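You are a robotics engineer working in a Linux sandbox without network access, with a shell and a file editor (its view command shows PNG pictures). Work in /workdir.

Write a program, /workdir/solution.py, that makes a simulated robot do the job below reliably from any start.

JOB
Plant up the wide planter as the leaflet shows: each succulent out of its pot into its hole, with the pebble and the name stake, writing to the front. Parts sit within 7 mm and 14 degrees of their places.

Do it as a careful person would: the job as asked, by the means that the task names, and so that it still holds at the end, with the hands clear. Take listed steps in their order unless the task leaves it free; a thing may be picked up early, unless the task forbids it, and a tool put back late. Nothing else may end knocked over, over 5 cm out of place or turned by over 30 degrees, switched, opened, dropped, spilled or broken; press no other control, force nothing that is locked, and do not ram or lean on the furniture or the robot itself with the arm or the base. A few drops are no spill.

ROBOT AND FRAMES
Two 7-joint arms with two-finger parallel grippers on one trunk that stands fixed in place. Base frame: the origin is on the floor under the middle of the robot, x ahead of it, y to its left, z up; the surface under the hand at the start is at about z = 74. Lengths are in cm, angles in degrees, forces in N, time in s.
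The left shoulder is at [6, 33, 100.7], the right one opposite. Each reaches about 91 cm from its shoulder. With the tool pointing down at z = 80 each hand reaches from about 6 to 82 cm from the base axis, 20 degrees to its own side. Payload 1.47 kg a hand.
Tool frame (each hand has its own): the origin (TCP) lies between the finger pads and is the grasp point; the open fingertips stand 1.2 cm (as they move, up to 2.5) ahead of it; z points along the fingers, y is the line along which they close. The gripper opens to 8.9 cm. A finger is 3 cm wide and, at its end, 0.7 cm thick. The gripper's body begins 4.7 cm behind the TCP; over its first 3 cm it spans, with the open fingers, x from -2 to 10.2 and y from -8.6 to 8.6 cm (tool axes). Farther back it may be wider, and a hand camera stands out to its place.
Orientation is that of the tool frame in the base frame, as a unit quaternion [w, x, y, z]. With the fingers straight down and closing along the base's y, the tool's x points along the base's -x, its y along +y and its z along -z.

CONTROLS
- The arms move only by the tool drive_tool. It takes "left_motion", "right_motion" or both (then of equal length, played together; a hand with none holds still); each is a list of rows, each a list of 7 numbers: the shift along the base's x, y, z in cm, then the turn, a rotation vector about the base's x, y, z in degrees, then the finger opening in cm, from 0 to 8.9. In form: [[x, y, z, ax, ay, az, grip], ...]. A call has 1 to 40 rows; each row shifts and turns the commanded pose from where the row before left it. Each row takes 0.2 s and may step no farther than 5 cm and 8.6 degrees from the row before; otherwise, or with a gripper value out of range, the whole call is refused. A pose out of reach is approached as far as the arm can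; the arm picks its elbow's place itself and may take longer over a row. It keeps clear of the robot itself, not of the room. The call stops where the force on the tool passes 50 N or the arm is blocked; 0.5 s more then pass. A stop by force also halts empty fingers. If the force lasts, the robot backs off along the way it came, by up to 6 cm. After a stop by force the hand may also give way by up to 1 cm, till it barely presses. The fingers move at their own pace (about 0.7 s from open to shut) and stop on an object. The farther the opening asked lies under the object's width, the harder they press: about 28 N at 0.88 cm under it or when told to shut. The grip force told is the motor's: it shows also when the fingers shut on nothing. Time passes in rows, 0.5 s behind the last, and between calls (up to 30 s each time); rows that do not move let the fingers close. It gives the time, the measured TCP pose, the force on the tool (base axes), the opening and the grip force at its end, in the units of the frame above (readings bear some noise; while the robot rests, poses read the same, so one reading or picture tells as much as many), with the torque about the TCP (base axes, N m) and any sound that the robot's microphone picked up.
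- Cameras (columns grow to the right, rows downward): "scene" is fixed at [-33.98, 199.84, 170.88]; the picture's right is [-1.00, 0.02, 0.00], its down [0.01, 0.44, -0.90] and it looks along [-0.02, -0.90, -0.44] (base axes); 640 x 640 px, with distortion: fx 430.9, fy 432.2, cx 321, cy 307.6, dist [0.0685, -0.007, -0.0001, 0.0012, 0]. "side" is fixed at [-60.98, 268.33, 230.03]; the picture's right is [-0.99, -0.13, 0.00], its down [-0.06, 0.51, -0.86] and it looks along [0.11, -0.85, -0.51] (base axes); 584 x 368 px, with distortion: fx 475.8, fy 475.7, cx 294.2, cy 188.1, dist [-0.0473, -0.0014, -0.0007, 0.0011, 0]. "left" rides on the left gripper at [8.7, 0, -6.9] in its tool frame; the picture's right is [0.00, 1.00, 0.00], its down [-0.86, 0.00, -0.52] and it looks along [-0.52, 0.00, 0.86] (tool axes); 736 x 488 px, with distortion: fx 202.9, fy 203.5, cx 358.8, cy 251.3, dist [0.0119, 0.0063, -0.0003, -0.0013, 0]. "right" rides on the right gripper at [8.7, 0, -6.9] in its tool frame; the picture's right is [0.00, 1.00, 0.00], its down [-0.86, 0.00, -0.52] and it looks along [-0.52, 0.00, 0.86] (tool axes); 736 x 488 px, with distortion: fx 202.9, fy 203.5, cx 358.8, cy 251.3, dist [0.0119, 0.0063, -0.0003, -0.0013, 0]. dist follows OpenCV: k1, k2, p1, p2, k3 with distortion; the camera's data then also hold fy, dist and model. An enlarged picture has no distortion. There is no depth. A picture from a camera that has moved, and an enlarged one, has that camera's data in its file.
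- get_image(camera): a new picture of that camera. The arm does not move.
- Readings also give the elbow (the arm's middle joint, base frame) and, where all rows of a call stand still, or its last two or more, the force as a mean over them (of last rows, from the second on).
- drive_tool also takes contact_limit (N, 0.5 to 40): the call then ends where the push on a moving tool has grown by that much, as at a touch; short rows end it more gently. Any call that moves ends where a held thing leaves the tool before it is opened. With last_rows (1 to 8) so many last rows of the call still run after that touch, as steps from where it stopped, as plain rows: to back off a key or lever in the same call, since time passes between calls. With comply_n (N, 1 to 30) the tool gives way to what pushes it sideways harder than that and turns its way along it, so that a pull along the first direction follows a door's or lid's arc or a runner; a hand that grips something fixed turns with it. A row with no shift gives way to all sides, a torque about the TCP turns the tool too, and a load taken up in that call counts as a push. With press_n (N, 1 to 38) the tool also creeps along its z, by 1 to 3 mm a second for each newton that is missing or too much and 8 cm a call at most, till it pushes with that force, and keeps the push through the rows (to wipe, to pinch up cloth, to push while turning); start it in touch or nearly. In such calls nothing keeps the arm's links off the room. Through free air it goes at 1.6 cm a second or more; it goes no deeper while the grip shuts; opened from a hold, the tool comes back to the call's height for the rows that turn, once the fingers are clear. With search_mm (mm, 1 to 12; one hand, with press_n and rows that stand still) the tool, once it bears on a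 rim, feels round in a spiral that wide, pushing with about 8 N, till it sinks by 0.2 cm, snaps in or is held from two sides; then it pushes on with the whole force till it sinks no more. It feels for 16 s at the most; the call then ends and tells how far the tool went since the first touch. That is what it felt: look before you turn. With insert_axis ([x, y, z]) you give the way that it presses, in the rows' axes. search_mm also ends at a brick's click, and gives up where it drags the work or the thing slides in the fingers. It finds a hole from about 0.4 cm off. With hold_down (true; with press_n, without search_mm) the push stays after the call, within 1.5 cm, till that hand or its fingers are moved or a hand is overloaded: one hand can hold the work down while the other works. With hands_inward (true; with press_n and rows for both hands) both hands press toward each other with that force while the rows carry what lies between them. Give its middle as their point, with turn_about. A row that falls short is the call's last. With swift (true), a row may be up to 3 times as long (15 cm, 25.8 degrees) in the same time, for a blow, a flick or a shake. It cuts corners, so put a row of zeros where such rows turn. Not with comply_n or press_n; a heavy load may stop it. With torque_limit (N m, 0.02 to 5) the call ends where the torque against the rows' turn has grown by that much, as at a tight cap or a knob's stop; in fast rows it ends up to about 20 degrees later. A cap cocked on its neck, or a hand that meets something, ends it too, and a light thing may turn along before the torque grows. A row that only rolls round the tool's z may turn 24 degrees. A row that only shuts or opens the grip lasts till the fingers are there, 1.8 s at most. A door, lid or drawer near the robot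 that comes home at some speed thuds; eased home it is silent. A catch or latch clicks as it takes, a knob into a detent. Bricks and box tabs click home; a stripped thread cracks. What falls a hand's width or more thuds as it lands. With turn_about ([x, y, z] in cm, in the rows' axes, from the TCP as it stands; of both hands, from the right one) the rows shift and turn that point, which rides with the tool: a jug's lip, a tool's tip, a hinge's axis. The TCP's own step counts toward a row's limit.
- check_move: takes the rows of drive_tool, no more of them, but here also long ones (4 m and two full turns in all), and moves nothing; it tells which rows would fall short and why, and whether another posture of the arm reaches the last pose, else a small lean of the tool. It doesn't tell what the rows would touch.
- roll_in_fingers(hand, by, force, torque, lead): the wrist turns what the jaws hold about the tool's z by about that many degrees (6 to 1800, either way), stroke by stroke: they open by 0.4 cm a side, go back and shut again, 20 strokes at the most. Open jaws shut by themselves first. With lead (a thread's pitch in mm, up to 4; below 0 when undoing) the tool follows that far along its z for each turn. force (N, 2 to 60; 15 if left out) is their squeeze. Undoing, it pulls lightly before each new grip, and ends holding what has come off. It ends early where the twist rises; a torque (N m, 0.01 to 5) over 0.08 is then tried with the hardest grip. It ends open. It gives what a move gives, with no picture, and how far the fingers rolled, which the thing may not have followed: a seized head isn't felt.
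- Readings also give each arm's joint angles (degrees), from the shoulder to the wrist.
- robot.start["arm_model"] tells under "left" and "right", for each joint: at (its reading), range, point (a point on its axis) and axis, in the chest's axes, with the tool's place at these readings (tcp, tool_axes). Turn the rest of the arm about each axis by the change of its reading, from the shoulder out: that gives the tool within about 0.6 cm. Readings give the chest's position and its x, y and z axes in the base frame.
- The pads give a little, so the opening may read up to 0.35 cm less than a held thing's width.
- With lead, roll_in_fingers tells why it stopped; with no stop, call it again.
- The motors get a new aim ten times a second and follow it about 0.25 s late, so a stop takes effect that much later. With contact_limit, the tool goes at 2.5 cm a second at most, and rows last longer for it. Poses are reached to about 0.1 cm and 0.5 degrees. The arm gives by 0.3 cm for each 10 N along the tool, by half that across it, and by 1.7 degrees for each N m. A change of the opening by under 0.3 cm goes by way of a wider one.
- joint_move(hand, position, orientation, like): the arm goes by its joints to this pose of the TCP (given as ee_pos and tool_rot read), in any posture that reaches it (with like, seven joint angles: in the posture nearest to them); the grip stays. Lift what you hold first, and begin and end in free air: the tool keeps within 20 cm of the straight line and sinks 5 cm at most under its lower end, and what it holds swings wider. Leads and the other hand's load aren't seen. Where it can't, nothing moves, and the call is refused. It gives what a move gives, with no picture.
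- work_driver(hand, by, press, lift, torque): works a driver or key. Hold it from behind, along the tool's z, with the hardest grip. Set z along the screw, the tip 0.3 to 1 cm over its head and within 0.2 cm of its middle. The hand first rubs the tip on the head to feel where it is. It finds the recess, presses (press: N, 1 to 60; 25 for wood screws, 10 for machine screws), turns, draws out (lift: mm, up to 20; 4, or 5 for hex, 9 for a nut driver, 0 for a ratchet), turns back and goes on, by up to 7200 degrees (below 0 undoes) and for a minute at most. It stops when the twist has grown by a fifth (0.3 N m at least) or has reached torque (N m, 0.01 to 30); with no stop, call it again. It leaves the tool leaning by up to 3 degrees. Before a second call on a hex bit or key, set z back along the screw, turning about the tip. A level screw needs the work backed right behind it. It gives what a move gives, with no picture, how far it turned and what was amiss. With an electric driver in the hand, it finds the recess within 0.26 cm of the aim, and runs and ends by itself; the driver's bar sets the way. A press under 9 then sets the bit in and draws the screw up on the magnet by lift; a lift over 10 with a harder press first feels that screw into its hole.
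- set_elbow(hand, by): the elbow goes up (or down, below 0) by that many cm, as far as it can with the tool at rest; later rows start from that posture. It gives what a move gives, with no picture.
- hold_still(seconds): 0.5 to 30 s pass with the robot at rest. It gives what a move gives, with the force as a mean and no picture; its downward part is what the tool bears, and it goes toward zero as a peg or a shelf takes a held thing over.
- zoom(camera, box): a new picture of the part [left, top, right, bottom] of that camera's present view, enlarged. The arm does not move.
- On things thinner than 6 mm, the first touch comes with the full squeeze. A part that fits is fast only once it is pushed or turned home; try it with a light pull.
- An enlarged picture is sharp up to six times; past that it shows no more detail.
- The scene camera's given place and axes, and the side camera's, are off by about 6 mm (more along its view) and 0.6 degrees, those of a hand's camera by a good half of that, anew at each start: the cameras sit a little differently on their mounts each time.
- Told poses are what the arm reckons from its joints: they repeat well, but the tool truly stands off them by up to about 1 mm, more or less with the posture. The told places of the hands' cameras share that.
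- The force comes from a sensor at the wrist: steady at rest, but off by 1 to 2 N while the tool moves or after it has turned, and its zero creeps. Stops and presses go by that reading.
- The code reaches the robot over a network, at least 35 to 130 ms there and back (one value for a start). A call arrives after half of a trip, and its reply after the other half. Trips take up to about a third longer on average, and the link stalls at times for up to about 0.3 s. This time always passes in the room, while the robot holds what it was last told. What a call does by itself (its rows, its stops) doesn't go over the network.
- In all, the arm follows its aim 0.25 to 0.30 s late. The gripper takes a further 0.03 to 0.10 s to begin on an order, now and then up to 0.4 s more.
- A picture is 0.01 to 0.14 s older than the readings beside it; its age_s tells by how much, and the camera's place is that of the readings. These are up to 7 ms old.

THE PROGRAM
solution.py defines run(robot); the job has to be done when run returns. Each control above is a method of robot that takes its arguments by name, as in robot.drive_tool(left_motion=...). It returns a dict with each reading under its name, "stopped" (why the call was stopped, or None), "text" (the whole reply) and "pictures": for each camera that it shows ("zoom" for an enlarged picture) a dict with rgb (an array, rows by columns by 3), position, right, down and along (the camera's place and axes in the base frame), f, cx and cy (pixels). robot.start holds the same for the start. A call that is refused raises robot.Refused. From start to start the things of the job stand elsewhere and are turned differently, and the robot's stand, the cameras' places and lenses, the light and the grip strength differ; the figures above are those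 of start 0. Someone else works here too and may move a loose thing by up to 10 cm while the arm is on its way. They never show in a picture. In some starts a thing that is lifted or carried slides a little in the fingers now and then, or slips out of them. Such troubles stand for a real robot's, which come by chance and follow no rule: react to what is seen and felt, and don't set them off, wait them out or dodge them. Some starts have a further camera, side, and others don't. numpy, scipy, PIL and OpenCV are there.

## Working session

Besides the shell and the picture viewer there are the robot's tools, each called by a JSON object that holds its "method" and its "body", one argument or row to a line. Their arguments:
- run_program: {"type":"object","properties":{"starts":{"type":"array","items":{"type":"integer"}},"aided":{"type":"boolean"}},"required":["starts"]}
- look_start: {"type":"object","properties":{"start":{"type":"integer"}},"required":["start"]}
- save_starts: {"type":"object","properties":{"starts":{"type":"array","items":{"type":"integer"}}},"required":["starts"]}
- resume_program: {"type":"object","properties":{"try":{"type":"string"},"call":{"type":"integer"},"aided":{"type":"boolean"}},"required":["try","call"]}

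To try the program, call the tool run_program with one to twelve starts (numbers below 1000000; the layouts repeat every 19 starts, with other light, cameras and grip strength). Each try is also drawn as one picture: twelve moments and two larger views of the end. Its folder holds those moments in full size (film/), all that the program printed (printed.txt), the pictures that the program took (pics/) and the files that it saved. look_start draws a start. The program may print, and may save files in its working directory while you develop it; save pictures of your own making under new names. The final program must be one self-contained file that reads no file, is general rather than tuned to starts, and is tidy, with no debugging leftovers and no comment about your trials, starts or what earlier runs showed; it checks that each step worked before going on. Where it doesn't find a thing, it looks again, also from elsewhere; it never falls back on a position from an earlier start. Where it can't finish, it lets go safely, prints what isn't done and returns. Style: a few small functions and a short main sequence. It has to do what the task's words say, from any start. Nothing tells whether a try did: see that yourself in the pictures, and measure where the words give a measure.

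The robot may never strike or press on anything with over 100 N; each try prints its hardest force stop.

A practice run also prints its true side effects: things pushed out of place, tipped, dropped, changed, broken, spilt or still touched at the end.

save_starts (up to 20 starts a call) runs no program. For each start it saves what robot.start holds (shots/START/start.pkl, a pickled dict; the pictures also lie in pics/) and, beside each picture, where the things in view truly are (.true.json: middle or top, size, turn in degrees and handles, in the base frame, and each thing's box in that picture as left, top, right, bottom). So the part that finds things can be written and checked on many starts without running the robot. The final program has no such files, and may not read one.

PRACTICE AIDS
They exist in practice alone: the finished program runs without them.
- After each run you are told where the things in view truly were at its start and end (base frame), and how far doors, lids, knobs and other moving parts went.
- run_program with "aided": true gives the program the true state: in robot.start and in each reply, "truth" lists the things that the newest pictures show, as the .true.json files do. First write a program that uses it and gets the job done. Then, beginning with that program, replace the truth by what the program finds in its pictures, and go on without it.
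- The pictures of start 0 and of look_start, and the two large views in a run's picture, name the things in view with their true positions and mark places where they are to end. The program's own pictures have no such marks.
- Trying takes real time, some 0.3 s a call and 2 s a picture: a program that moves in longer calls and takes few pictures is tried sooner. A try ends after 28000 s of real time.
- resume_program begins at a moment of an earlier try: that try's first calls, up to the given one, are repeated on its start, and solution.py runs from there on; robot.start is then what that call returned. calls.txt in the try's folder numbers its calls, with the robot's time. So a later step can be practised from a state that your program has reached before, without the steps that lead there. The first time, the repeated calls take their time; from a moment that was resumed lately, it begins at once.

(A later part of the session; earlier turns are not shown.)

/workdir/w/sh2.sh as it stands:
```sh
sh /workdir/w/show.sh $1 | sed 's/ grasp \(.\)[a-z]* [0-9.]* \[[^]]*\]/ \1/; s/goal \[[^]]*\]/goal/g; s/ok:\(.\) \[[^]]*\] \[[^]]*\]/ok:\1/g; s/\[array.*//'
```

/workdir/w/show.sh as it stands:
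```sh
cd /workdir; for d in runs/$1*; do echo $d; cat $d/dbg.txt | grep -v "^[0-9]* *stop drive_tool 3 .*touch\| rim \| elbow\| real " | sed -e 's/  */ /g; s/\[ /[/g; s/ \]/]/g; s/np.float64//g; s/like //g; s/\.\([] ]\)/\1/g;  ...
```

```bash
cd /workdir; cat w/src/f_work.py
```

```text
# ---------------------------------------------------------------- planning

RELEASE = 0.9
HEAVIEST = 1.7
REGRIP = 3
MOVES = 14


def lowest(tools, opening):
    """The height of the fingertips' lowest corner at each tool pose."""
    return tools[:, 2, 3] + fingertip(opening) * tools[:, 2, 2] - 1.5 * abs(tools[:, 2, 0])


def effort(arm, opening, tools, heights):
    """How bad each tool pose is for taking up or setting down: awkward, leaning or close to other things."""
    lean = angle_between(tools[:, :3, 2], -Z)
    cost = arm.strain(tools) + 0.3 * arm.strain(raised(tools, 14)) + (lean / 35) ** 2 + (tools[:, 2, 1] / 0.2) ** 2
    cost[lean > 75] = np.inf
    hand = np.vstack([block(low, high, 1.6) for low, high in hand_boxes(opening)])
    usable = np.isfinite(cost)
    points = carry(tools[usable], hand)
    under = tuple(np.moveaxis(cells(points), -1, 0))
    for width, gap, weight in (1, 0, 0.5), (3, 0, 0.15), (5, 0.3, 0.04):
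        depth = ndimage.maximum_filter(heights, width)[under] + gap - points[..., 2]
        cost[usable] += weight * depth.clip(0, 1).sum(1)
    return cost


def destinations(scene, part, arm):
    """Where a part may go next, with the effort left from there: its place, or somewhere to be gripped anew."""
    seat, spot, heights = scene.planter @ part.seat, scene.free_spot(part, arm), scene.heights(part)

    def easiest(tools):
        return min(effort(hand, part.grips[0].width + RELEASE, tools, heights).min() for hand in scene.arms)

    later = easiest(seat @ part.grips[0].grasps) + REGRIP
    places = [(seat @ spin(Z, turn), 0.4 * bool(turn % 90)) for turn in part.turns] + [(seat @ spin(Z, 180), later)]
    later += 2 * part.set_downs
    for yaw in range(0, 360, 30):
        ground = pose(spot, yaw * Z)
        righting = REGRIP + 2 + easiest(ground @ lying(2.4) @ grasps([0, 180], [-45, 45]))
        places += [(ground @ rest, later if upright(rest) else later + righting) for rest in part.rests]
    return places


def best_goals(scene, part, arm, width, grasps):
    """For each tool pose in the part's frame, the best of the destinations and the effort that it takes."""
    goals, penalties = map(np.array, zip(*destinations(scene, part, arm)))
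    heights = scene.heights(part)
    costs = np.array([effort(arm, width + RELEASE, goal @ grasps, heights) for goal in goals]) + penalties[:, None]
    into_the_soil = lowest(grasps, width) < part.sinks - part.foot - 0.5
    costs[np.outer(scene.in_planter(goals[:, :3, 3]), into_the_soil)] = np.inf
    return goals[costs.argmin(0)], costs.min(0)


def reaches(scene, part, grip):
    """The tool poses of a grip on the resting part, raised so that the fingertips clear what it rests on."""
    ground = BENCH + SOIL * scene.in_planter(part.frame[:3, 3])
    level, bottom = part.frame[2, 3], max(part.corners(part.frame)[:, 2].min(), ground)
    tools = part.frame @ grip.grasps
    too_low = max(level - part.grip_depth, bottom + 0.3 * (level - bottom)) - lowest(tools, grip.width)
    tools[:, 2, 3] += np.maximum(too_low, 0)
    return tools[too_low < 2.2]


def choose_grasp(scene, part, tried):
    """The arm, grip and tool pose of the best way to take the part up and bring it on, if there is any."""
    options = []
    for arm, grip in itertools.product(scene.arms, part.grips):
        tools = reaches(scene, part, grip)
        cost = effort(arm, grip.opening, tools, scene.heights(part))
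        cost += np.maximum(cost - 6, 0) + grip.handicap
        for tool in tried:
            cost += 5 * (abs(tools[:, :3, 1] @ tool[:3, 1]) > 0.9) * (distance(tools[:, :3, 3], tool[:3, 3]) < 1.5)
        tools, cost = tools[np.isfinite(cost)], cost[np.isfinite(cost)]
        cost += best_goals(scene, part, arm, grip.width, np.linalg.inv(part.frame) @ tools)[1]
        options += [(total, arm, grip, tool) for total, tool in zip(cost, tools) if np.isfinite(total)]
    return min(options, key=lambda option: option[0])[1:] if options else None


def lies_low(part):
    return part.frame[2, 3] < BENCH + 5


def hemmed_in(scene, part, arm, grip, tool, limit):
    """Whether the part lies low between other things that leave no room for this grasp."""
    return lies_low(part) and effort(arm, grip.opening, tool[None], scene.heights(part))[0] > limit


# ---------------------------------------------------------------- handling

def check_hold(arm):
    if not arm.holds():
        raise Trouble("it left the fingers")


def let_go(arm):
    arm.set_grip(arm.opening + RELEASE)
    arm.rise()


def pick_up(part, arm, grip, tool, least_cover):
    """Grips the part, after a last look that it still is where it was."""
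    arm.other.park()
    arm.set_grip(grip.opening)
    arm.travel(arm.aloft(raised(tool, 5)))
    if part.cover(part.frame, [arm.snap(part.frame[:3, 3], 9)]) < least_cover:
        raise Trouble("it has moved")
    arm.move(raised(tool, 2), contact_limit=4)
    arm.tare = arm.load
    flat = np.ptp(part.corners(part.frame)[:, 2]) < 1.8  # then the fingertips feel for the ground
    if not arm.move(raised(tool, -0.7 * flat), 0.3, contact_limit=3):
        if not arm.is_at(tool, 0.8):
            raise Trouble("the fingers met something")
        arm.move(raised(arm.tool, -0.1 if flat else 0.25))
    arm.set_grip(0)
    if not 0.55 * grip.width < arm.opening < grip.opening - 0.4:
        let_go(arm)
        raise Trouble("the fingers did not get hold of it")
    arm.overhang, arm.skyline = distance(part.corners(part.frame), arm.tool[:3, 3]).max(), BENCH + RIM


def lift(scene, part, arm):
    """Lifts the gripped part; gives the tool's pose in its frame, and whether that is in doubt."""
    gripped, width = arm.tool, arm.opening
    arm.move(raised(gripped, 0.8))
    if lies_low(part) and arm.load - arm.tare > HEAVIEST:
        arm.move(gripped)
        let_go(arm)
        raise Trouble("something else came up with it")
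    arm.rise()
    return np.linalg.inv(part.frame) @ gripped, scene.in_planter(part.frame[:3, 3]) or abs(arm.opening - width) > 0.15


def carry_to(scene, part, arm, tool):
    """Takes a held part across, no higher than the things on the way ask for."""
    way = footprint(np.array([arm.tool, *arm.route(tool)])[:, :3, 3], 6.5)
    arm.skyline = np.clip(scene.heights(part)[way].max(), BENCH + RIM, BENCH + 13.5)
    arm.travel(tool)


def drag_out(scene, part):
    """Draws a lying part from a tight place into the open, with the shut fingertips on top of it."""
    heights, corners = scene.heights(part), part.corners(part.frame)
    room = np.tanh(ndimage.distance_transform_edt((heights < corners[:, 2].min() + 1.5) & scene.on_bench) * CELL / 2)
    shift = max(ring(12, 0, 36), key=lambda way: room[tuple(cells(np.linspace(corners, corners + way, 9)).T)].sum())
    body = carry(part.frame, part.solids[-1][0])
    rear = body[body @ shift < body.mean(0) @ shift]  # pressed there, it slides rather than tips
    top = np.r_[(body.mean(0) + rear.mean(0))[:2] / 2, body[:, 2].max()]
    ways = itertools.product(range(0, 360, 15), [0 * X, *ring(18, 0, 4), *ring(33, 0, 4)], (0, -1.4, 1.4))
    tools = np.array([tool_pose(top, yaw, lean) @ pose([aside, 0, -fingertip(0)]) for yaw, lean, aside in ways])
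    tools = tools[lowest(tools, 0) > top[2] - 0.15]
    stations = [pose(share * shift) @ tools for share in (0, 0.4, 0.8)]
    costs = np.array([sum(effort(arm, 0, station, heights) for station in stations) for arm in scene.arms])
    if not np.isfinite(costs.min()):
        raise Trouble("it is out of reach")
    arm, tool = scene.arms[costs.min(1).argmin()], tools[costs.min(0).argmin()]
    arm.other.park()
    arm.set_grip(0)
    arm.travel(raised(tool, 2))
    arm.move(raised(tool, -1.5), 0.2, contact_limit=3)
    pressed = raised(arm.tool, -0.2)
    arm.move(pressed)
    arm.move(pose(0.8 * shift) @ pressed, 0.5, contact_limit=20)
    scene.known = False  # the planter may have been nudged


def inspect(scene, part, arm, grasp):
    """Turns the part before the other hand's camera, low over the bare bench; gives the tool's pose in its frame."""
    spot = scene.free_spot(part, arm) + (part.foot + 5) * Z
    pairs = np.array([[tool_pose(spot, yaw), tool_pose(spot, -yaw)] for yaw in (30, -30, 150, -150)])
    first, second = min(pairs, key=lambda pair: arm.strain(pair).sum() + arm.roll_to(pair)[0] / 90)
    carry_to(scene, part, arm, first)
    middle = spot - 4 * Z
    views = [arm.other.look(middle, [-28, -20 * arm.side, 22], 9).relative_to(arm.tool)]
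    arm.swing_to(second)
    views += [hand.snap(middle, 9).relative_to(arm.tool) for hand in scene.arms]
    arm.other.park()
    frame = part.fit(part.solids_held, views, np.linalg.inv(grasp))
    if agreement(part.solids_held, frame, views, frame[:3, 3]) < 1:
        raise Trouble("it does not show in the fingers")
    return np.linalg.inv(frame)


def insert(arm, part, goal, grasp, slack):
    """Lowers the part into its hole, feeling for it nearby if it lands on the soil; tells whether it went in."""
    for probe in part.probes:
        seated = goal @ probe @ grasp
        arm.move(raised(seated, part.sinks + 0.5), contact_limit=4)
        arm.move(raised(seated, -0.6), 0.2, contact_limit=3)
        check_hold(arm)
        short = arm.tool[2, 3] - seated[2, 3]
        if short < slack:
            return True
        arm.move(raised(seated, max(part.sinks, short) + 0.5), 1)
        if short > part.sinks + 0.7:  # it has slid in the fingers
            break
    return False


def bring(scene, part, arm, grasp, in_doubt):
    """Takes a held part to its place or, if it has to be gripped anew, to the bench."""
    check_hold(arm)
    for again in in_doubt, True, True:
        if again and not isinstance(part, Pebble):  # the fingers hide the pebble
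            grasp = inspect(scene, part, arm, grasp)
        [goal], [cost] = best_goals(scene, part, arm, arm.opening, grasp[None])
        if not np.isfinite(cost):
            raise Trouble("it sits too askew in the fingers")
        if not scene.in_planter(goal[:3, 3]):
            carry_to(scene, part, arm, raised(goal @ grasp, 6))
            arm.move(raised(goal @ grasp, -1), 0.2, contact_limit=3)
            part.set_downs += 1
            break
        carry_to(scene, part, arm, raised(goal @ grasp, part.sinks + 6))
        scene.check_planter([arm.snap(scene.planter[:3, 3] + RIM * Z, 30)])
        if insert(arm, part, goal, grasp, part.slack + 0.6 * again):
            break
    else:
        scene.known = False
        raise Trouble("it does not go in")
    part.frame = goal
    let_go(arm)


def carry_aside(scene, part, arm):
    arm.other.park()
    carry_to(scene, part, arm, tool_pose(scene.free_spot(part, arm) + 12.5 * Z, arm.coordinates(arm.tool)[6]))


def free_hands(scene, part):
    """Has a hand that is still shut set its load down on the bench and open; notes where to look for the part."""
    for arm in scene.arms:
        if arm.holds():
            attempt(part.name, carry_aside, scene, part, arm)
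        if arm.holds():
            arm.move(raised(arm.tool, BENCH + 2.5 - arm.tool[2, 3]), 0.4, contact_limit=3)
        if arm.grip == 0:
            part.frame = pose([*arm.tool[:2, 3], BENCH + 5])
            let_go(arm)


# ---------------------------------------------------------------- the job

def advance(scene, part, tried):
    """Looks where the part is and, unless it is in its place, takes it one move on."""
    if not scene.known:
        scene.survey()
        scene.find_planter()
    scene.find(part)
    if not part.done and scene.in_planter(part.frame[:3, 3]):
        scene.review([part])
    if part.done:
        return
    choice = choose_grasp(scene, part, tried)
    if choice:
        tried.append(choice[-1])
    if not choice or hemmed_in(scene, part, *choice, 20 * len(tried) if len(tried) % 2 else 8):
        drag_out(scene, part)
    else:
        pick_up(part, *choice, 0.2 / len(tried))
        hold = lift(scene, part, choice[0])
        tried.clear()
        scene.take_off_map(part)
        bring(scene, part, choice[0], *hold)


def plant_up(scene):
    """Works on each part in turn until it is seen in its place."""
    for part in scene.parts:
        tried = []
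        for _ in range(MOVES):
            if not part.done and part.vain_searches < 3:
                attempt(part.name, advance, scene, part, tried)
                attempt(part.name, free_hands, scene, part)


def run(robot):
    scene = Scene(robot)
    for arm in scene.arms:
        attempt("start", arm.get_ready)
    plant_up(scene)
    if scene.known:
        attempt("last check", scene.review, scene.parts)
    plant_up(scene)
    for arm in scene.arms:
        attempt("end", arm.park)
    missing = [part.name for part in scene.parts if not part.done]
    print("Not done: " + ", ".join(missing) if missing else "All parts are in place.")
```

{"method": "run_program", "body": {
  "starts": [276,277,278,279,280,281,282,283,284,285,286]
}}

```text
start 276: the program ran to its end; ended at 627 s after 359 calls; force stops 0; side effects: none; picture: runs/064_start276/film.png
truly, at the start (base frame, cm): white ghost plant middle [64.9, 25.0, 79.4], turned -92.0 degrees; coppertone sedum middle [64.9, 15.9, 79.4], turned -92.0 degrees; purple aeonium middle [48.4, 17.4, 78.2], turned -16.0 degrees; dwarf aloe middle [58.7, 34.4, 78.6], turned -141.0 degrees; pink echeveria middle [45.9, -35.2, 78.2], turned -86.0 degrees; blue chalk senecio middle [72.4, -42.5, 78.5], turned 167.0 degrees; golden sedum middle [54.6, -52.7, 78.2], turned -24.0 degrees; name stake middle [55.2, -44.5, 79.7], turned -90.0 degrees; river pebble middle [55.0, -38.0, 76.0], turned -90.0 degrees; golden sedum nursery pot middle [55.0, -29.5, 77.8], turned -90.0 degrees; blue chalk senecio nursery pot middle [64.0, -38.5, 77.8], turned -90.0 degrees; three-pot board middle [59.5, -36.5, 75.7], turned -90.0 degrees; pink echeveria nursery pot middle [64.0, -29.5, 77.8], turned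 -90.0 degrees; dwarf aloe nursery pot middle [55.7, 16.1, 77.8], turned -92.0 degrees; purple aeonium nursery pot middle [55.9, 25.1, 77.8], turned -92.0 degrees; wide planter middle [59.5, -6.5, 77.9], turned -90.0 degrees
truly, at the end (base frame, cm): white ghost plant middle [59.4, -13.8, 80.4], turned -89.0 degrees; coppertone sedum middle [53.0, -10.3, 80.4], turned -90.0 degrees; purple aeonium middle [65.8, -9.9, 80.4], turned 3.0 degrees; dwarf aloe middle [59.5, -6.6, 80.8], turned 86.0 degrees; pink echeveria middle [52.7, -2.9, 80.4], turned -1.0 degrees; blue chalk senecio middle [65.8, -3.0, 80.7], turned -90.0 degrees; golden sedum middle [59.6, 0.8, 80.4], turned 179.0 degrees; name stake middle [70.2, -6.4, 82.4], turned -89.0 degrees; river pebble middle [48.9, -6.4, 81.2], turned -3.0 degrees; golden sedum nursery pot middle [55.0, -29.5, 77.8], turned -90.0 degrees; purple aeonium nursery pot middle [55.9, 25.1, 77.8], turned -92.0 degrees; three-pot board middle [59.5, -36.5, 75.7], turned -90.0 degrees; blue chalk senecio nursery pot middle [64.0, -38.5, 77.8], turned -90.0 degrees; dwarf aloe nursery pot middle [55.7, 16.1, 77.8], turned -92.0 degrees; pink echeveria nursery pot middle [64.0, -29.5, 77.8], turned -90.0 degrees; white ghost plant nursery pot middle [64.8, 24.7, 77.8], turned -92.0 degrees
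All parts are in place.

start 277: the program ran to its end; ended at 865 s after 503 calls; force stops 0; side effects: none; picture: runs/064_start277/film.png
truly, at the start (base frame, cm): white ghost plant middle [69.0, 25.1, 79.4], turned -91.0 degrees; coppertone sedum middle [69.1, 16.0, 79.4], turned -91.0 degrees; purple aeonium middle [64.5, 35.3, 78.2], turned 170.0 degrees; dwarf aloe middle [60.0, 9.3, 79.0], turned -73.0 degrees; pink echeveria middle [51.0, -32.1, 78.2], turned -109.0 degrees; blue chalk senecio middle [50.1, -40.9, 78.5], turned 7.0 degrees; golden sedum middle [60.6, -22.4, 78.6], turned 1.0 degrees; name stake middle [60.2, -44.5, 79.7], turned -90.0 degrees; river pebble middle [58.6, -36.4, 76.0], turned 96.0 degrees; golden sedum nursery pot middle [60.0, -29.5, 77.8], turned -90.0 degrees; pink echeveria nursery pot middle [69.0, -29.5, 77.8], turned -90.0 degrees; blue chalk senecio nursery pot middle [69.0, -38.5, 77.8], turned -90.0 degrees; three-pot board middle [64.5, -36.5, 75.7], turned -90.0 degrees; dwarf aloe nursery pot middle [59.9, 16.1, 77.8], turned -91.0 degrees; wide planter middle [64.5, -6.5, 77.9], turned -90.0 degrees; purple aeonium nursery pot middle [60.0, 25.1, 77.8], turned -91.0 degrees
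truly, at the end (base frame, cm): white ghost plant middle [64.4, -13.9, 80.4], turned 91.0 degrees; coppertone sedum middle [57.9, -10.2, 80.4], turned -90.0 degrees; purple aeonium middle [71.1, -10.1, 80.4], turned 90.0 degrees; dwarf aloe middle [64.3, -6.5, 80.8], turned -2.0 degrees; pink echeveria middle [57.8, -2.6, 80.4], turned 2.0 degrees; blue chalk senecio middle [70.9, -3.1, 80.7], turned -91.0 degrees; golden sedum middle [64.3, 0.8, 80.4], turned -90.0 degrees; name stake middle [75.1, -6.4, 82.4], turned -90.0 degrees; river pebble middle [53.8, -6.6, 81.2], turned 7.0 degrees; golden sedum nursery pot middle [60.0, -29.5, 77.8], turned -90.0 degrees; purple aeonium nursery pot middle [60.0, 25.1, 77.8], turned -91.0 degrees; three-pot board middle [64.5, -36.5, 75.7], turned -90.0 degrees
blue chalk senecio: the right hand was stopped on its way
white ghost plant: it left the fingers
All parts are in place.

start 278: the program ran to its end; ended at 685 s after 394 calls; force stops 0; side effects: none; picture: runs/064_start278/film.png
truly, at the start (base frame, cm): white ghost plant middle [74.0, 30.7, 79.4], turned -90.0 degrees; coppertone sedum middle [69.9, 39.8, 78.2], turned 0.0 degrees; purple aeonium middle [56.4, 24.9, 78.2], turned 122.0 degrees; dwarf aloe middle [65.0, 21.5, 79.8], turned -90.0 degrees; pink echeveria middle [65.0, -48.1, 78.2], turned -165.0 degrees; blue chalk senecio middle [78.6, -40.2, 79.4], turned 116.0 degrees; golden sedum middle [56.5, -30.6, 78.2], turned 167.0 degrees; name stake middle [65.5, -39.3, 79.7], turned -90.0 degrees; river pebble middle [65.3, -32.8, 76.0], turned -90.0 degrees; golden sedum nursery pot middle [65.4, -24.3, 77.8], turned -90.0 degrees
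truly, at the end (base frame, cm): white ghost plant middle [69.5, -8.9, 80.4], turned -90.0 degrees; coppertone sedum middle [63.1, -5.1, 80.4], turned -179.0 degrees; purple aeonium middle [75.8, -5.4, 80.4], turned 90.0 degrees; dwarf aloe middle [69.4, -1.6, 80.8], turned 178.0 degrees; pink echeveria middle [62.9, 1.9, 80.4], turned -179.0 degrees; blue chalk senecio middle [75.9, 2.3, 80.7], turned -180.0 degrees; golden sedum middle [69.7, 5.8, 80.4], turned 92.0 degrees; name stake middle [80.1, -1.5, 82.4], turned -90.0 degrees; river pebble middle [58.8, -1.5, 81.2], turned 2.0 degrees; purple aeonium nursery pot middle [65.0, 30.5, 77.8], turned -90.0 degrees
coppertone sedum: it left the fingers
All parts are in place.

start 279: the program ran to its end; ended at 768 s after 427 calls; force stops 0; side effects: none; picture: runs/064_start279/film.png
truly, at the start (base frame, cm): white ghost plant middle [63.9, 40.9, 79.4], turned -90.0 degrees; coppertone sedum middle [71.0, 35.5, 78.2], turned 165.0 degrees; purple aeonium middle [55.1, 52.1, 76.3], turned 172.0 degrees; dwarf aloe middle [46.9, 35.7, 78.6], turned 129.0 degrees; pink echeveria middle [43.0, -32.5, 76.3], turned 80.0 degrees; blue chalk senecio middle [61.9, -37.1, 78.5], turned -56.0 degrees; golden sedum middle [46.7, -13.9, 78.2], turned 78.0 degrees; name stake middle [55.2, -29.5, 79.7], turned -90.0 degrees; river pebble middle [53.1, -24.5, 76.0], turned 174.0 degrees; dwarf aloe nursery pot middle [54.9, 31.7, 77.8], turned -90.0 degrees; wide planter middle [59.5, 8.5, 77.9], turned -90.0 degrees; coppertone sedum nursery pot middle [63.9, 31.7, 77.8], turned -90.0 degrees; purple aeonium nursery pot middle [54.9, 40.7, 77.8], turned -90.0 degrees; four-pot board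 middle [59.4, 36.2, 75.1], turned -90.0 degrees; golden sedum nursery pot middle [55.0, -14.5, 77.8], turned -90.0 degrees; white ghost plant nursery pot middle [63.9, 40.7, 77.8], turned -90.0 degrees
truly, at the end (base frame, cm): white ghost plant middle [59.4, 1.2, 80.4], turned 1.0 degrees; coppertone sedum middle [52.7, 5.1, 80.4], turned 3.0 degrees; purple aeonium middle [66.0, 4.8, 80.4], turned 89.0 degrees; dwarf aloe middle [59.6, 8.5, 80.8], turned 91.0 degrees; pink echeveria middle [52.7, 12.2, 80.4], turned 5.0 degrees; blue chalk senecio middle [66.1, 12.3, 80.7], turned 90.0 degrees; golden sedum middle [59.5, 15.9, 80.4], turned 0.0 degrees; name stake middle [70.0, 8.6, 82.4], turned -90.0 degrees; river pebble middle [48.9, 8.4, 81.2], turned 83.0 degrees; purple aeonium nursery pot middle [54.9, 40.7, 77.8], turned -90.0 degrees; dwarf aloe nursery pot middle [54.9, 31.7, 77.8], turned -90.0 degrees; four-pot board middle [59.4, 36.2, 75.1], turned -90.0 degrees; white ghost plant nursery pot middle [63.9, 40.7, 77.8], turned -90.0 degrees; coppertone sedum nursery pot middle [63.9, 31.7, 77.8], turned -90.0 degrees; golden sedum nursery pot middle [55.0, -14.5, 77.8], turned -90.0 degrees; three-pot board middle [59.5, -21.5, 75.7], turned -90.0 degrees
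pink echeveria: the fingers did not get hold of it
All parts are in place.

start 280: the program ran to its end; ended at 739 s after 408 calls; force stops 0; side effects: none; picture: runs/064_start280/film.png
truly, at the start (base frame, cm): white ghost plant middle [74.0, 25.7, 79.4], turned -90.0 degrees; coppertone sedum middle [57.9, 28.2, 78.2], turned -18.0 degrees; purple aeonium middle [68.7, 32.9, 78.2], turned 1.0 degrees; dwarf aloe middle [67.1, 9.8, 78.6], turned -89.0 degrees; pink echeveria middle [79.2, -45.7, 79.1], turned -134.0 degrees; blue chalk senecio middle [58.3, -24.9, 78.5], turned -78.0 degrees; golden sedum middle [56.8, -47.4, 78.2], turned 70.0 degrees; name stake middle [66.1, -44.0, 79.7], turned -89.0 degrees; river pebble middle [65.7, -37.5, 76.0], turned -89.0 degrees; dwarf aloe nursery pot middle [65.0, 16.5, 77.8], turned -90.0 degrees; purple aeonium nursery pot middle [65.0, 25.5, 77.8], turned -90.0 degrees; golden sedum nursery pot middle [65.6, -29.0, 77.8], turned -89.0 degrees; four-pot board middle [69.5, 21.0, 75.1], turned -90.0 degrees; coppertone sedum nursery pot middle [74.0, 16.5, 77.8], turned -90.0 degrees; wide planter middle [69.5, -6.5, 77.9], turned -90.0 degrees; three-pot board middle [70.2, -35.9, 75.7], turned -89.0 degrees
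truly, at the end (base frame, cm): white ghost plant middle [69.4, -13.9, 80.4], turned 180.0 degrees; coppertone sedum middle [62.7, -9.8, 80.4], turned 3.0 degrees; purple aeonium middle [76.4, -10.1, 80.4], turned -90.0 degrees; dwarf aloe middle [69.5, -6.3, 80.8], turned -91.0 degrees; pink echeveria middle [62.9, -3.2, 80.4], turned 179.0 degrees; blue chalk senecio middle [76.0, -2.9, 80.7], turned -90.0 degrees; golden sedum middle [69.3, 0.7, 80.4], turned -1.0 degrees; name stake middle [80.0, -6.4, 82.4], turned -90.0 degrees; river pebble middle [58.8, -6.3, 81.2], turned 176.0 degrees; golden sedum nursery pot middle [65.6, -29.0, 77.8], turned -89.0 degrees; purple aeonium nursery pot middle [65.0, 25.5, 77.8], turned -90.0 degrees
purple aeonium: the fingers did not get hold of it
All parts are in place.

start 281: the program ran to its end; ended at 725 s after 411 calls; force stops 0; side effects: none; picture: runs/064_start281/film.png
truly, at the start (base frame, cm): white ghost plant middle [74.0, 40.7, 79.4], turned -90.0 degrees; coppertone sedum middle [82.7, 34.4, 78.2], turned -147.0 degrees; purple aeonium middle [55.1, 30.7, 78.2], turned 69.0 degrees; dwarf aloe middle [65.0, 31.5, 79.8], turned -90.0 degrees; pink echeveria middle [57.6, -30.7, 78.2], turned -64.0 degrees; blue chalk senecio middle [72.3, -36.2, 78.5], turned 119.0 degrees; golden sedum middle [54.3, -19.1, 76.2], turned 171.0 degrees; name stake middle [65.2, -29.5, 79.7], turned -90.0 degrees; river pebble middle [65.0, -23.0, 76.0], turned -90.0 degrees; dwarf aloe nursery pot middle [65.0, 31.5, 77.8], turned -90.0 degrees; wide planter middle [69.5, 8.5, 77.9], turned -90.0 degrees; purple aeonium nursery pot middle [65.0, 40.5, 77.8], turned -90.0 degrees; golden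 sedum nursery pot middle [65.0, -14.5, 77.8], turned -90.0 degrees
truly, at the end (base frame, cm): white ghost plant middle [69.4, 1.2, 80.4], turned -89.0 degrees; coppertone sedum middle [63.0, 4.8, 80.4], turned 179.0 degrees; purple aeonium middle [75.8, 4.9, 80.4], turned 2.0 degrees; dwarf aloe middle [69.6, 8.5, 80.8], turned -91.0 degrees; pink echeveria middle [63.2, 12.3, 80.4], turned -90.0 degrees; blue chalk senecio middle [76.2, 12.2, 80.7], turned -179.0 degrees; golden sedum middle [69.4, 15.7, 80.4], turned -88.0 degrees; name stake middle [80.0, 8.5, 82.4], turned -90.0 degrees; river pebble middle [59.0, 8.6, 81.2], turned 1.0 degrees; purple aeonium nursery pot middle [65.0, 40.5, 77.8], turned -90.0 degrees; dwarf aloe nursery pot middle [65.0, 31.5, 77.8], turned -90.0 degrees
All parts are in place.

start 282: the program ran to its end; ended at 653 s after 349 calls; force stops 0; side effects: none; picture: runs/064_start282/film.png
truly, at the start (base frame, cm): white ghost plant middle [69.0, 35.7, 79.4], turned -90.0 degrees; coppertone sedum middle [50.1, 37.0, 78.2], turned 25.0 degrees; purple aeonium middle [51.0, 21.5, 78.2], turned -83.0 degrees; dwarf aloe middle [59.8, 44.8, 78.6], turned -163.0 degrees; pink echeveria middle [47.9, -42.7, 76.4], turned -72.0 degrees; blue chalk senecio middle [62.7, -42.0, 78.5], turned 178.0 degrees; golden sedum middle [53.0, -16.4, 78.2], turned -116.0 degrees; name stake middle [59.7, -33.6, 79.7], turned -93.0 degrees; river pebble middle [59.8, -27.1, 76.0], turned -93.0 degrees; golden sedum nursery pot middle [60.2, -18.6, 77.8], turned -93.0 degrees; three-pot board middle [64.3, -25.8, 75.7], turned -93.0 degrees; pink echeveria nursery pot middle [69.2, -19.1, 77.8], turned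 -93.0 degrees; blue chalk senecio nursery pot middle [68.7, -28.1, 77.8], turned -93.0 degrees; dwarf aloe nursery pot middle [60.0, 26.5, 77.8], turned -90.0 degrees; wide planter middle [64.5, 3.5, 77.9], turned -90.0 degrees; purple aeonium nursery pot middle [60.0, 35.5, 77.8], turned -90.0 degrees
truly, at the end (base frame, cm): white ghost plant middle [64.4, -3.9, 80.4], turned -90.0 degrees; coppertone sedum middle [57.8, -0.2, 80.4], turned 90.0 degrees; purple aeonium middle [71.2, 0.0, 80.4], turned -90.0 degrees; dwarf aloe middle [64.7, 3.3, 80.8], turned -88.0 degrees; pink echeveria middle [57.7, 6.8, 80.4], turned 91.0 degrees; blue chalk senecio middle [71.0, 7.1, 80.7], turned -90.0 degrees; golden sedum middle [64.4, 11.0, 80.4], turned -178.0 degrees; name stake middle [75.4, 3.6, 82.4], turned -90.0 degrees; river pebble middle [53.9, 3.5, 81.2], turned 177.0 degrees; purple aeonium nursery pot middle [60.0, 35.5, 77.8], turned -90.0 degrees; dwarf aloe nursery pot middle [60.0, 26.5, 77.8], turned -90.0 degrees; golden sedum nursery pot middle [60.2, -18.6, 77.8], turned -93.0 degrees; four-pot board middle [64.5, 31.0, 75.1], turned -90.0 degrees
All parts are in place.

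start 283: the program ran to its end; ended at 829 s after 466 calls; force stops 0; side effects: none; picture: runs/064_start283/film.png
truly, at the start (base frame, cm): white ghost plant middle [69.5, 35.9, 79.4], turned -88.0 degrees; coppertone sedum middle [59.4, 45.1, 78.2], turned 20.0 degrees; purple aeonium middle [50.0, 32.1, 78.2], turned 93.0 degrees; dwarf aloe middle [50.8, 22.0, 78.6], turned -105.0 degrees; pink echeveria middle [50.3, -31.3, 78.2], turned 20.0 degrees; blue chalk senecio middle [53.6, -40.9, 78.5], turned -27.0 degrees; golden sedum middle [52.6, -16.9, 78.2], turned -88.0 degrees; name stake middle [60.2, -34.5, 79.7], turned -90.0 degrees; river pebble middle [60.0, -28.0, 76.0], turned -90.0 degrees; dwarf aloe nursery pot middle [60.9, 26.3, 77.8], turned -88.0 degrees; wide planter middle [64.5, 3.5, 77.9], turned -90.0 degrees; purple aeonium nursery pot middle [60.5, 35.3, 77.8], turned -88.0 degrees; golden sedum nursery pot middle [60.0, -19.5, 77.8], turned -90.0 degrees; coppertone sedum nursery pot middle [69.9, 26.7, 77.8], turned -88.0 degrees; four-pot board middle [65.2, 31.0, 75.1], turned -88.0 degrees; white ghost plant nursery pot middle [69.5, 35.7, 77.8], turned -88.0 degrees
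truly, at the end (base frame, cm): white ghost plant middle [64.5, -3.7, 80.4], turned -90.0 degrees; coppertone sedum middle [57.7, 0.0, 80.4], turned 91.0 degrees; purple aeonium middle [70.9, 0.2, 80.4], turned -2.0 degrees; dwarf aloe middle [64.6, 3.6, 80.8], turned -89.0 degrees; pink echeveria middle [57.5, 7.0, 80.4], turned 89.0 degrees; blue chalk senecio middle [71.1, 7.2, 80.7], turned 89.0 degrees; golden sedum middle [64.4, 11.1, 80.4], turned -88.0 degrees; name stake middle [75.4, 3.5, 82.4], turned -90.0 degrees; river pebble middle [53.9, 3.5, 81.2], turned 100.0 degrees; purple aeonium nursery pot middle [60.5, 35.3, 77.8], turned -88.0 degrees; dwarf aloe nursery pot middle [60.9, 26.3, 77.8], turned -88.0 degrees; golden sedum nursery pot middle [60.0, -19.5, 77.8], turned -90.0 degrees
river pebble: the right hand was stopped on its way up
All parts are in place.

start 284: the program ran to its end; ended at 630 s after 355 calls; force stops 0; side effects: none; picture: runs/064_start284/film.png
truly, at the start (base frame, cm): white ghost plant middle [64.0, 25.7, 79.4], turned -90.0 degrees; coppertone sedum middle [72.9, 20.2, 78.2], turned -96.0 degrees; purple aeonium middle [56.2, 34.1, 78.2], turned 162.0 degrees; dwarf aloe middle [48.0, 16.5, 78.6], turned 145.0 degrees; pink echeveria middle [72.2, -42.7, 78.2], turned 165.0 degrees; blue chalk senecio middle [72.8, -26.7, 78.5], turned 74.0 degrees; golden sedum middle [63.0, -46.3, 79.1], turned -24.0 degrees; name stake middle [55.2, -44.5, 79.7], turned -90.0 degrees; river pebble middle [55.0, -38.0, 76.0], turned -90.0 degrees; dwarf aloe nursery pot middle [55.0, 16.5, 77.8], turned -90.0 degrees; golden sedum nursery pot middle [55.0, -29.5, 77.8], turned -90.0 degrees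; purple aeonium nursery pot middle [55.0, 25.5, 77.8], turned -90.0 degrees; wide planter middle [59.5, -6.5, 77.9], turned -90.0 degrees; coppertone sedum nursery pot middle [64.0, 16.5, 77.8], turned -90.0 degrees; four-pot board middle [59.5, 21.0, 75.1], turned -90.0 degrees; pink echeveria nursery pot middle [64.0, -29.5, 77.8], turned -90.0 degrees
truly, at the end (base frame, cm): white ghost plant middle [59.5, -13.6, 80.4], turned -90.0 degrees; coppertone sedum middle [53.1, -10.0, 80.4], turned -87.0 degrees; purple aeonium middle [66.4, -10.0, 80.4], turned -180.0 degrees; dwarf aloe middle [59.4, -6.5, 80.8], turned 95.0 degrees; pink echeveria middle [52.8, -2.9, 80.4], turned -180.0 degrees; blue chalk senecio middle [66.0, -2.6, 80.7], turned 90.0 degrees; golden sedum middle [59.4, 1.0, 80.4], turned -179.0 degrees; name stake middle [70.3, -6.5, 82.4], turned -90.0 degrees; river pebble middle [48.8, -6.6, 81.2], turned -88.0 degrees; golden sedum nursery pot middle [55.0, -29.5, 77.8], turned -90.0 degrees; purple aeonium nursery pot middle [55.0, 25.5, 77.8], turned -90.0 degrees; three-pot board middle [59.5, -36.5, 75.7], turned -90.0 degrees; blue chalk senecio nursery pot middle [64.0, -38.5, 77.8], turned -90.0 degrees; dwarf aloe nursery pot middle [55.0, 16.5, 77.8], turned -90.0 degrees; pink echeveria nursery pot middle [64.0, -29.5, 77.8], turned -90.0 degrees; white ghost plant nursery pot middle [64.0, 25.4, 77.8], turned -90.0 degrees
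All parts are in place.

start 285: the program ran to its end; ended at 666 s after 361 calls; force stops 0; side effects: none; picture: runs/064_start285/film.png
truly, at the start (base frame, cm): white ghost plant middle [64.2, 24.8, 79.4], turned -89.0 degrees; coppertone sedum middle [45.3, 19.5, 78.2], turned -105.0 degrees; purple aeonium middle [45.6, 11.9, 78.2], turned -94.0 degrees; dwarf aloe middle [72.9, 19.7, 78.6], turned 90.0 degrees; pink echeveria middle [43.6, -40.2, 76.4], turned -83.0 degrees; blue chalk senecio middle [63.9, -38.6, 79.7], turned -90.0 degrees; golden sedum middle [60.5, -46.1, 79.1], turned 161.0 degrees; name stake middle [55.2, -44.5, 79.7], turned -90.0 degrees; river pebble middle [55.0, -38.0, 76.0], turned -90.0 degrees; dwarf aloe nursery pot middle [55.4, 15.5, 77.8], turned -89.0 degrees; wide planter middle [59.5, -6.5, 77.9], turned -90.0 degrees; coppertone sedum nursery pot middle [64.4, 15.7, 77.8], turned -89.0 degrees; purple aeonium nursery pot middle [55.3, 24.5, 77.8], turned -89.0 degrees; four-pot board middle [59.9, 20.1, 75.1], turned -89.0 degrees; golden sedum nursery pot middle [55.0, -29.5, 77.8], turned -90.0 degrees; white ghost plant nursery pot middle [64.2, 24.7, 77.8], turned -89.0 degrees
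truly, at the end (base frame, cm): white ghost plant middle [59.4, -13.7, 80.4], turned 1.0 degrees; coppertone sedum middle [53.1, -10.2, 80.4], turned -89.0 degrees; purple aeonium middle [66.4, -9.6, 80.4], turned -90.0 degrees; dwarf aloe middle [59.4, -6.5, 80.8], turned -1.0 degrees; pink echeveria middle [52.5, -2.9, 80.4], turned 89.0 degrees; blue chalk senecio middle [66.0, -3.0, 80.7], turned 0.0 degrees; golden sedum middle [59.5, 0.8, 80.4], turned -85.0 degrees; name stake middle [70.4, -6.5, 82.4], turned -89.0 degrees; river pebble middle [48.8, -6.6, 81.2], turned -1.0 degrees; golden sedum nursery pot middle [55.0, -29.5, 77.8], turned -90.0 degrees; purple aeonium nursery pot middle [55.3, 24.5, 77.8], turned -89.0 degrees; three-pot board middle [59.5, -36.5, 75.7], turned -90.0 degrees; blue chalk senecio nursery pot middle [64.0, -38.4, 77.8], turned -89.0 degrees; pink echeveria nursery pot middle [64.0, -29.5, 77.8], turned -90.0 degrees; dwarf aloe nursery pot middle [55.4, 15.5, 77.8], turned -89.0 degrees; white ghost plant nursery pot middle [64.4, 24.6, 77.8], turned -89.0 degrees
All parts are in place.

start 286: the program ran to its end; ended at 956 s after 527 calls; force stops 0; side effects: none; picture: runs/064_start286/film.png
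truly, at the start (base frame, cm): white ghost plant middle [63.1, 34.7, 79.4], turned -91.0 degrees; coppertone sedum middle [71.3, 30.2, 78.2], turned -180.0 degrees; purple aeonium middle [52.3, 44.1, 78.2], turned 83.0 degrees; dwarf aloe middle [43.1, 18.6, 76.1], turned -62.0 degrees; pink echeveria middle [44.4, -30.8, 76.2], turned 14.0 degrees; blue chalk senecio middle [61.0, -42.1, 78.5], turned 28.0 degrees; golden sedum middle [73.0, -22.0, 78.2], turned 20.0 degrees; name stake middle [55.2, -34.5, 79.7], turned -90.0 degrees; river pebble middle [55.0, -28.0, 76.0], turned -90.0 degrees; golden sedum nursery pot middle [55.0, -19.5, 77.8], turned -90.0 degrees; dwarf aloe nursery pot middle [54.0, 25.7, 77.8], turned -91.0 degrees; pink echeveria nursery pot middle [64.0, -19.5, 77.8], turned -90.0 degrees; three-pot board middle [59.5, -26.5, 75.7], turned -90.0 degrees; blue chalk senecio nursery pot middle [64.0, -28.5, 77.8], turned -90.0 degrees; purple aeonium nursery pot middle [54.2, 34.7, 77.8], turned -91.0 degrees; coppertone sedum nursery pot middle [63.0, 25.5, 77.8], turned -91.0 degrees
truly, at the end (base frame, cm): white ghost plant middle [59.4, -3.6, 80.4], turned 1.0 degrees; coppertone sedum middle [53.0, -0.5, 80.4], turned 180.0 degrees; purple aeonium middle [66.0, -0.3, 80.4], turned 90.0 degrees; dwarf aloe middle [59.7, 3.6, 80.8], turned 90.0 degrees; pink echeveria middle [53.1, 6.9, 80.4], turned -177.0 degrees; blue chalk senecio middle [65.9, 7.2, 80.7], turned -178.0 degrees; golden sedum middle [59.4, 10.9, 80.4], turned 0.0 degrees; name stake middle [70.4, 3.5, 82.4], turned -90.0 degrees; river pebble middle [48.9, 3.5, 81.2], turned -115.0 degrees; purple aeonium nursery pot middle [54.2, 34.7, 77.8], turned -91.0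 degrees; dwarf aloe nursery pot middle [54.0, 25.7, 77.8], turned -91.0 degrees; golden sedum nursery pot middle [55.0, -19.5, 77.8], turned -90.0 degrees; four-pot board middle [58.6, 30.1, 75.1], turned -91.0 degrees; white ghost plant nursery pot middle [63.2, 34.5, 77.8], turned -92.0 degrees; three-pot board middle [59.5, -26.5, 75.7], turned -90.0 degrees; blue chalk senecio nursery pot middle [64.0, -28.5, 77.8], turned -90.0 degrees
river pebble: the fingers did not get hold of it
coppertone sedum: it left the fingers
All parts are in place.
```

```bash
cd /workdir; cat w/sh3.sh; cat w/part.sh; sh w/sh3.sh 064_start277; echo ----; sh w/sh3.sh 064_start283; ls runs/064_start277
```

```text
sh /workdir/w/sh2.sh $1 | sed 's/ ok:p ok:b.*//' | grep -v "tilt 0 .* in ok:.$\|survey\|All parts\| planter \["
grep -h "insert" /workdir/runs/$1*/dbg.txt | tr -d '[]' | awk '($4*$4+$5*$5>0.1 || $6>0.6 || $7*$7>20){printf "%s %s %s %s %s %s; ",$1,$3,$4,$5,$6,$7}'
# part.sh run FROM TO
sh /workdir/w/show.sh $1 | awk "/$2/{f=1} /$3/{f=0} f" | sed 's/^[-0-9. ]* writing/ w/; s/^ [-0-9. ]* \([0-9.]* [A-Z]\)/\1/; s/PRINT [a-z ]*: //; s/stop drive_tool//; s/ d\?): touch/ T/; s/the fingers //; s/ 1.8 / /; s/\[array.*//' | grep -v "survey\|^ w\|dropped$\|REFUSED" | cut -c1-230
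runs/064_start277
 5.4 5.4 5.4 5.426 BLUE C [49.96 -40.94 80.51] tilt 0 1.8 r [.36] cov .68 27 gripped 4.25 weight .4  goal [.5]
27 stop joint_move None [60.25, -22.43, 95.42] ld thing left the tool 
27 PRINT blue chalk senecio: the right hand was stopped on its way
31 BLUE C not at [60.25 -22.43 79] 1.8
 10.4 10.4 10.4 10.041 BLUE C [49.94 -51.62 76.41] tilt 85 1.8 r [3.41] cov .83 42 gripped 4.29 weight .4 low goal [1.24]
42 REFUSED joint_move it found no way there; nothing moved insert False [-.29 .03 4.88]
46 held 17.5 [39.22 -8.27 84.48] tilt 23 slid [1.06 .22 -.16] [3 -7 8] 4.03 goal [1.78] in ok:b
 3.5 3.5 3.5 3.153 WHITE [68.91 24.98 81.96] tilt 0 1.05 l [.33] cov .53 54 gripped 4.29 weight .3 
54 stop drive_tool None [68.72, 24.68, 93.07] : the held thing left the tool 
54 PRINT white ghost plant: it left the fingers
 9.0 9.0 9.0 9.058 WHITE [74.11 24.94 83.5] tilt 66 1.05 l [.56] cov .42 59 gripped 4.29 weight -.2 
62 held 14.3 [40.87 7.78 83.38] tilt 71 slid [-.9 -.26 -.18] [-1 -1 28] 3.74 goal [8.54]
 4.7 4.7 4.7 4.774 DWARF [59.93 8.49 81.19] tilt 18 1.8 r [.44] cov .59 75 gripped 4.0 weight .6  goal [.31] in ok:d
 7.9 7.9 7.9 7.882 GOLDEN [60.68 -20.89 80.55] tilt 34 1.8 r [2.43] cov .62 83 gripped 4.62 weight 1.1  goal [1.29] in ok:g
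 .2 1.5 1.5 1.590 writing .0662
 1.5 1.5 .6 2.2 2.2 2.294 writing .0464
 2.2 2.294 NAME S [60.31 -44.46 83.32] tilt 3 1.8
94 NAME S [60.31 -44.46 83.32] tilt 3 1.8 r [.54] cov .60 95 gripped 4.4 weight .5  goal [.93] in writing .0411 ok:n
43 False -0.29 0.03 4.88 -16; 68 True 0.43 -0.07 0.98 0; 84 True 0.01 -0.05 0.63 0; 120 True 0.49 0.1 -0.18 0; ----
runs/064_start283
 5.3 5.3 5.3 5.350 GOLDEN [52.79 -17.07 80.59] tilt 0 1.8 l [.13] cov .72 51 gripped 4.44 weight .6  goal [.08]
52 stop drive_tool 4 [64.5, 10.91, 89.14] : touch  insert False [-.01 -.04 5.74]
55 held 14.7 [40.7 7.39 83.94] tilt 28 slid [-.18 .2 1.04] [-16 -10 -6] 4.44 goal [.72] in ok:g
 -.0 1.5 1.562 writing .0739
 1.5 1.562 NAME S [60.47 -34.5 83.31] tilt 3 1.8 r [1.65] cov .72 63 gripped 4.39 weight .3  goal [1.63] in writing .0377 ok:n
 1.7 1.7 1.7 1.670 RIVER [60.05 -28.04 76.01] tilt 0 1.8 r [.12] cov .90 71 gripped 2.4 weight -.1 low
71 stop drive_tool None [60.54, -27.26, 87.39] ): the held thing left the tool 
71 PRINT river pebble: the right hand was stopped on its way up
 1.8 1.8 1.8 1.675 RIVER [58.74 -30.16 76.03] tilt 119 1.8 r [21.83] gripped .0
75 dragged 
 1.4 1.4 1.4 1.3 1.8 1.8 1.8 1.797 RIVER [57.6 -28.96 76.21] tilt 81 1.8
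97 RIVER [57.6 -28.96 76.21] tilt 81 1.8 r [.53] cov .65 98 gripped 2.4 weight .3 low goal [21.87]
52 False -0.01 -0.04 5.74 0; calls.txt
dbg.txt
film
film.png
log.pkl
pics
printed.txt
solution.py
```

```bash
cd /workdir; cat w/debug.py; ls w
```

```text
# ---- DEBUG
import pickle, time, sys
LOG, T = [], {}
np.set_printoptions(precision=2, suppress=True)
FH = open('dbg.txt', 'w')
def dbg(*a): print(len(LOG), *a, file=FH, flush=True)
def _err(part, F):
    t = T.get(part.name)
    if not t: return '%s tilt %.0f' % (F[:3, 3], angle_between(F[:3, 2], Z))
    return '%s err %s tilt %.0f/%d yaw %.0f' % (F[:3, 3].round(1), carry(F, [0, 0, t['size'][2] / 2 - part.foot]) - t['centre'], angle_between(F[:3, 2], Z), t['tilt'], wrap(bearing(F[:3, 0]) - t['yaw'] - 90, 360 if 'stake' in part.name else 90))
def _wrap(owner, name, after):
    f = getattr(owner, name) if owner else globals()[name]
    def g(*a, **k):
        try: r = f(*a, **k)
        except Trouble as e: raise
        after(r, *a); return r
    if owner: setattr(owner, name, g)
    else: globals()[name] = g
def _tag():
    f = sys._getframe(); names = []
    while f: names.append(f.f_code.co_name); part = f.f_locals.get('part'); f = f.f_back; names += ['@' + part.name] if isinstance(part, Part) else []
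    return next((n for n in names if n in ('survey', 'find_planter', 'find_near', 'pick_up', 'inspect', 'bring', 'advance', 'review')), ''), next((n[1:] for n in names if n[0] == '@'), '')
_wrap(View, '__init__', lambda r, v, pic, arm: LOG.append(dict(tag=_tag()[0], part=_tag()[1], arm=arm.name, tool=arm.tool, opening=arm.opening, other=arm.other.tool, other_opening=arm.other.opening, T=dict(T))))
_wrap(Scene, 'survey', lambda r, s: dbg('survey ends', [a.bench_end for a in s.arms], [a.gains / a.gains[1] for a in s.arms]))
_wrap(Scene, 'find_planter', lambda r, s: dbg('planter', s.planter[:2, 3], round(bearing(s.planter[:3, 0]), 2), T.get('wide planter', {}).get('centre')))
_wrap(Part, 'cover', lambda r, p, F, vs: (LOG[-1].update(F=F, n=len(vs)), _tag()[0] == 'pick_up' and FH.write('  cover %.2f ' % r)))
_wrap(Part, 'fit', lambda r, p, s, vs, g: _tag()[0] == 'inspect' and (lambda F: (LOG[-1].update(F=F, n=2, G=r), dbg('  held %.1f' % agreement(s, r, vs, r[:3, 3]), _err(p, F))))(next(a.tool for a in SC[0].arms if a.grip == 0) @ r))
_wrap(Scene, 'find_near', lambda r, s, p, pt, *_: p.done or dbg(p.name[:6].upper(), _err(p, p.frame) if r else 'not at %s' % pt, p.grip_depth))
def _seat(r, p, seat, vs):
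    F = refine(p.solids_seated, seat, vs, p.wobble); LOG[-1].update(F=F, n=len(vs))
    dbg('  seated', p.name[:6], r, F[:3, 3] - seat[:3, 3], np.array([np.divide(*p.pixels(carry(F, c), vs) + 1e-6) for c, _ in p.solids_seated]), T.get(p.name, {}).get('foot_top_z'))
_wrap(Part, 'sits_at', _seat)
_wrap(Stake, 'writing', lambda r, *a: dbg('  writing %.4f' % r))
_wrap(None, 'drag_out', lambda r, s, p: dbg('dragged', [a.coordinates(a.tool).round(1) for a in s.arms if a.grip == 0]))
_wrap(None, 'choose_grasp', lambda r, s, p, t: r and (LOG[-1].update(H=s.heights(p).astype(np.float16), pick=r[2]), dbg('  grasp', r[0].name, r[1].width, r[0].coordinates(r[2]).round(1), effort(r[0], r[1].opening, r[2][None], s.heights(p)))))
def _weighed(r, a, *_):
    f = sys._getframe(2)
    if f.f_code.co_name == 'lift': dbg('  weight %.1f' % (a.load - a.tare), 'low' * int(lies_low(f.f_locals['part'])))
_wrap(Arm, 'move', _weighed)
_wrap(Arm, 'set_grip', lambda r, a, g: g == 0 and dbg('  gripped', a.opening))
_wrap(None, 'inspect', lambda r, s, p, a, g: dbg('  slid', (r @ np.linalg.inv(g))[:3, 3], turn_between(g, r).round(), a.opening))
_wrap(None, 'best_goals', lambda r, s, p, a, w, g: len(g) == 1 and dbg('  goal', a.coordinates(r[0][0] @ g[0]).round(1), r[1]))
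_wrap(None, 'insert', lambda r, a, p, g, t, s: dbg('  insert', r, a.tool[:3, 3] - (g @ t)[:3, 3], round(turn_between(g @ t, a.tool)[2])))
EL = {}
SC, TM, ST, NT, LIMIT = [], {}, [0], [0], [3000, 7]
_print = print
def print(*a, **k):
    _print(*a, **k)
    if not k: NT[0] += 1; dbg('PRINT', *a)
_wrap(Scene, 'check_planter', lambda r, s, vs: dbg('  rim %.2f' % (lambda rim: votes(vs, 'red', rim).sum() / votes(vs, 'any', rim).sum())(carry(s.planter, ring(RIM_INSIDE + 0.2, RIM - 0.3, 120)))))
_wrap(Part, 'likeness', lambda r, *a: FH.write('  like %.1f' % r))
_wrap(Scene, '__init__', lambda r, s, robot: SC.append(s))
_run = run
def run(robot):
    T.update({t['name']: t for t in robot.start.get('truth', [])})
    for n in ('left', 'right'):
        if n not in robot.start.setdefault('pictures', {}): robot.start['pictures'][n] = robot.get_image(camera=n)['pictures'][n]
    class P:
        start, Refused = robot.start, robot.Refused
        def __getattr__(s, k):
            def f(**kw):
                if time.time() - t0 > LIMIT[0] or NT[0] > LIMIT[1]: raise SystemError('abort')
                t1 = time.time()
                try: r = getattr(robot, k)(**kw)
                except robot.Refused as e: dbg('REFUSED', k, str(e)[:150]); raise
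                T.update({t['name']: t for t in r.get('truth', [])})
                TM.setdefault(k + ('c' if 'contact_limit' in kw else ''), []).append((time.time() - t1, r.get('time', ST[0]) - ST[0])); ST[0] = r.get('time', ST[0])
                if 'right_elbow' in r:
                    q = r['right_joint angles']; e = r['right_elbow'][1] - 9 * np.cos(np.radians(q[0] + q[2])) - 6
                    if e < EL.get(k, [0])[0]: EL[k] = round(e, 1), len(LOG), np.round(q)
                    EL['q3'] = max(EL.get('q3', 0), abs(q[2]))
                if r['stopped'] or 'out of reach' in r['text']:
                    h = kw.get('hand') or next(iter(kw)).split('_')[0]
                    dbg('    stop', k, kw.get('contact_limit'), r.get(h + '_ee_pos'), str(r['stopped'])[28:130].replace('the force on the tool changed by as much as was asked', 'touch').split('; the comm')[0], [l[-90:] for l in r['text'].split('\n') if 'reach' in l] or '')
                return r
            return f
    t0 = time.time()
    try: _run(P())
    finally:
        dbg('real', round(time.time() - t0), 'cpu', round(time.process_time()), {k: (len(v), np.sum(v, 0).round()) for k, v in TM.items()})
        s = SC[0]; dbg('elbow', EL)
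        T['_cal'] = [(a.mount_error, a.gains) for a in s.arms]; T['_planter'] = s.planter
        pickle.dump((LOG, T), open('log.pkl', 'wb'))
ba.py
base.pkl
base.py
build.sh
cal.pkl
cam.py
collect.py
data.py
debug.py
dev.py
drop.py
e1.py
ed.py
ev1.py
ev2.py
ev3.py
evp.py
evr.py
evs.py
exp1.py
exp10.py
exp2.py
exp3.py
exp4.py
exp5.py
exp6.py
exp7.py
exp8.py
exp9.py
fing.py
fk.py
mont.py
mount0.npy
part.sh
pb.py
pb2.py
pb3.py
pb4.py
pb5.py
pb6.py
plan.py
rdrop.py
rp.py
sh2.sh
sh3.sh
show.sh
sim.py
src
src_bak_044
src_bak_053
src_bak_058
st.py
st2.py
t.py
t1.py
t2.py
tr.py
up.py
vh.py
vi.py
zt.py
```

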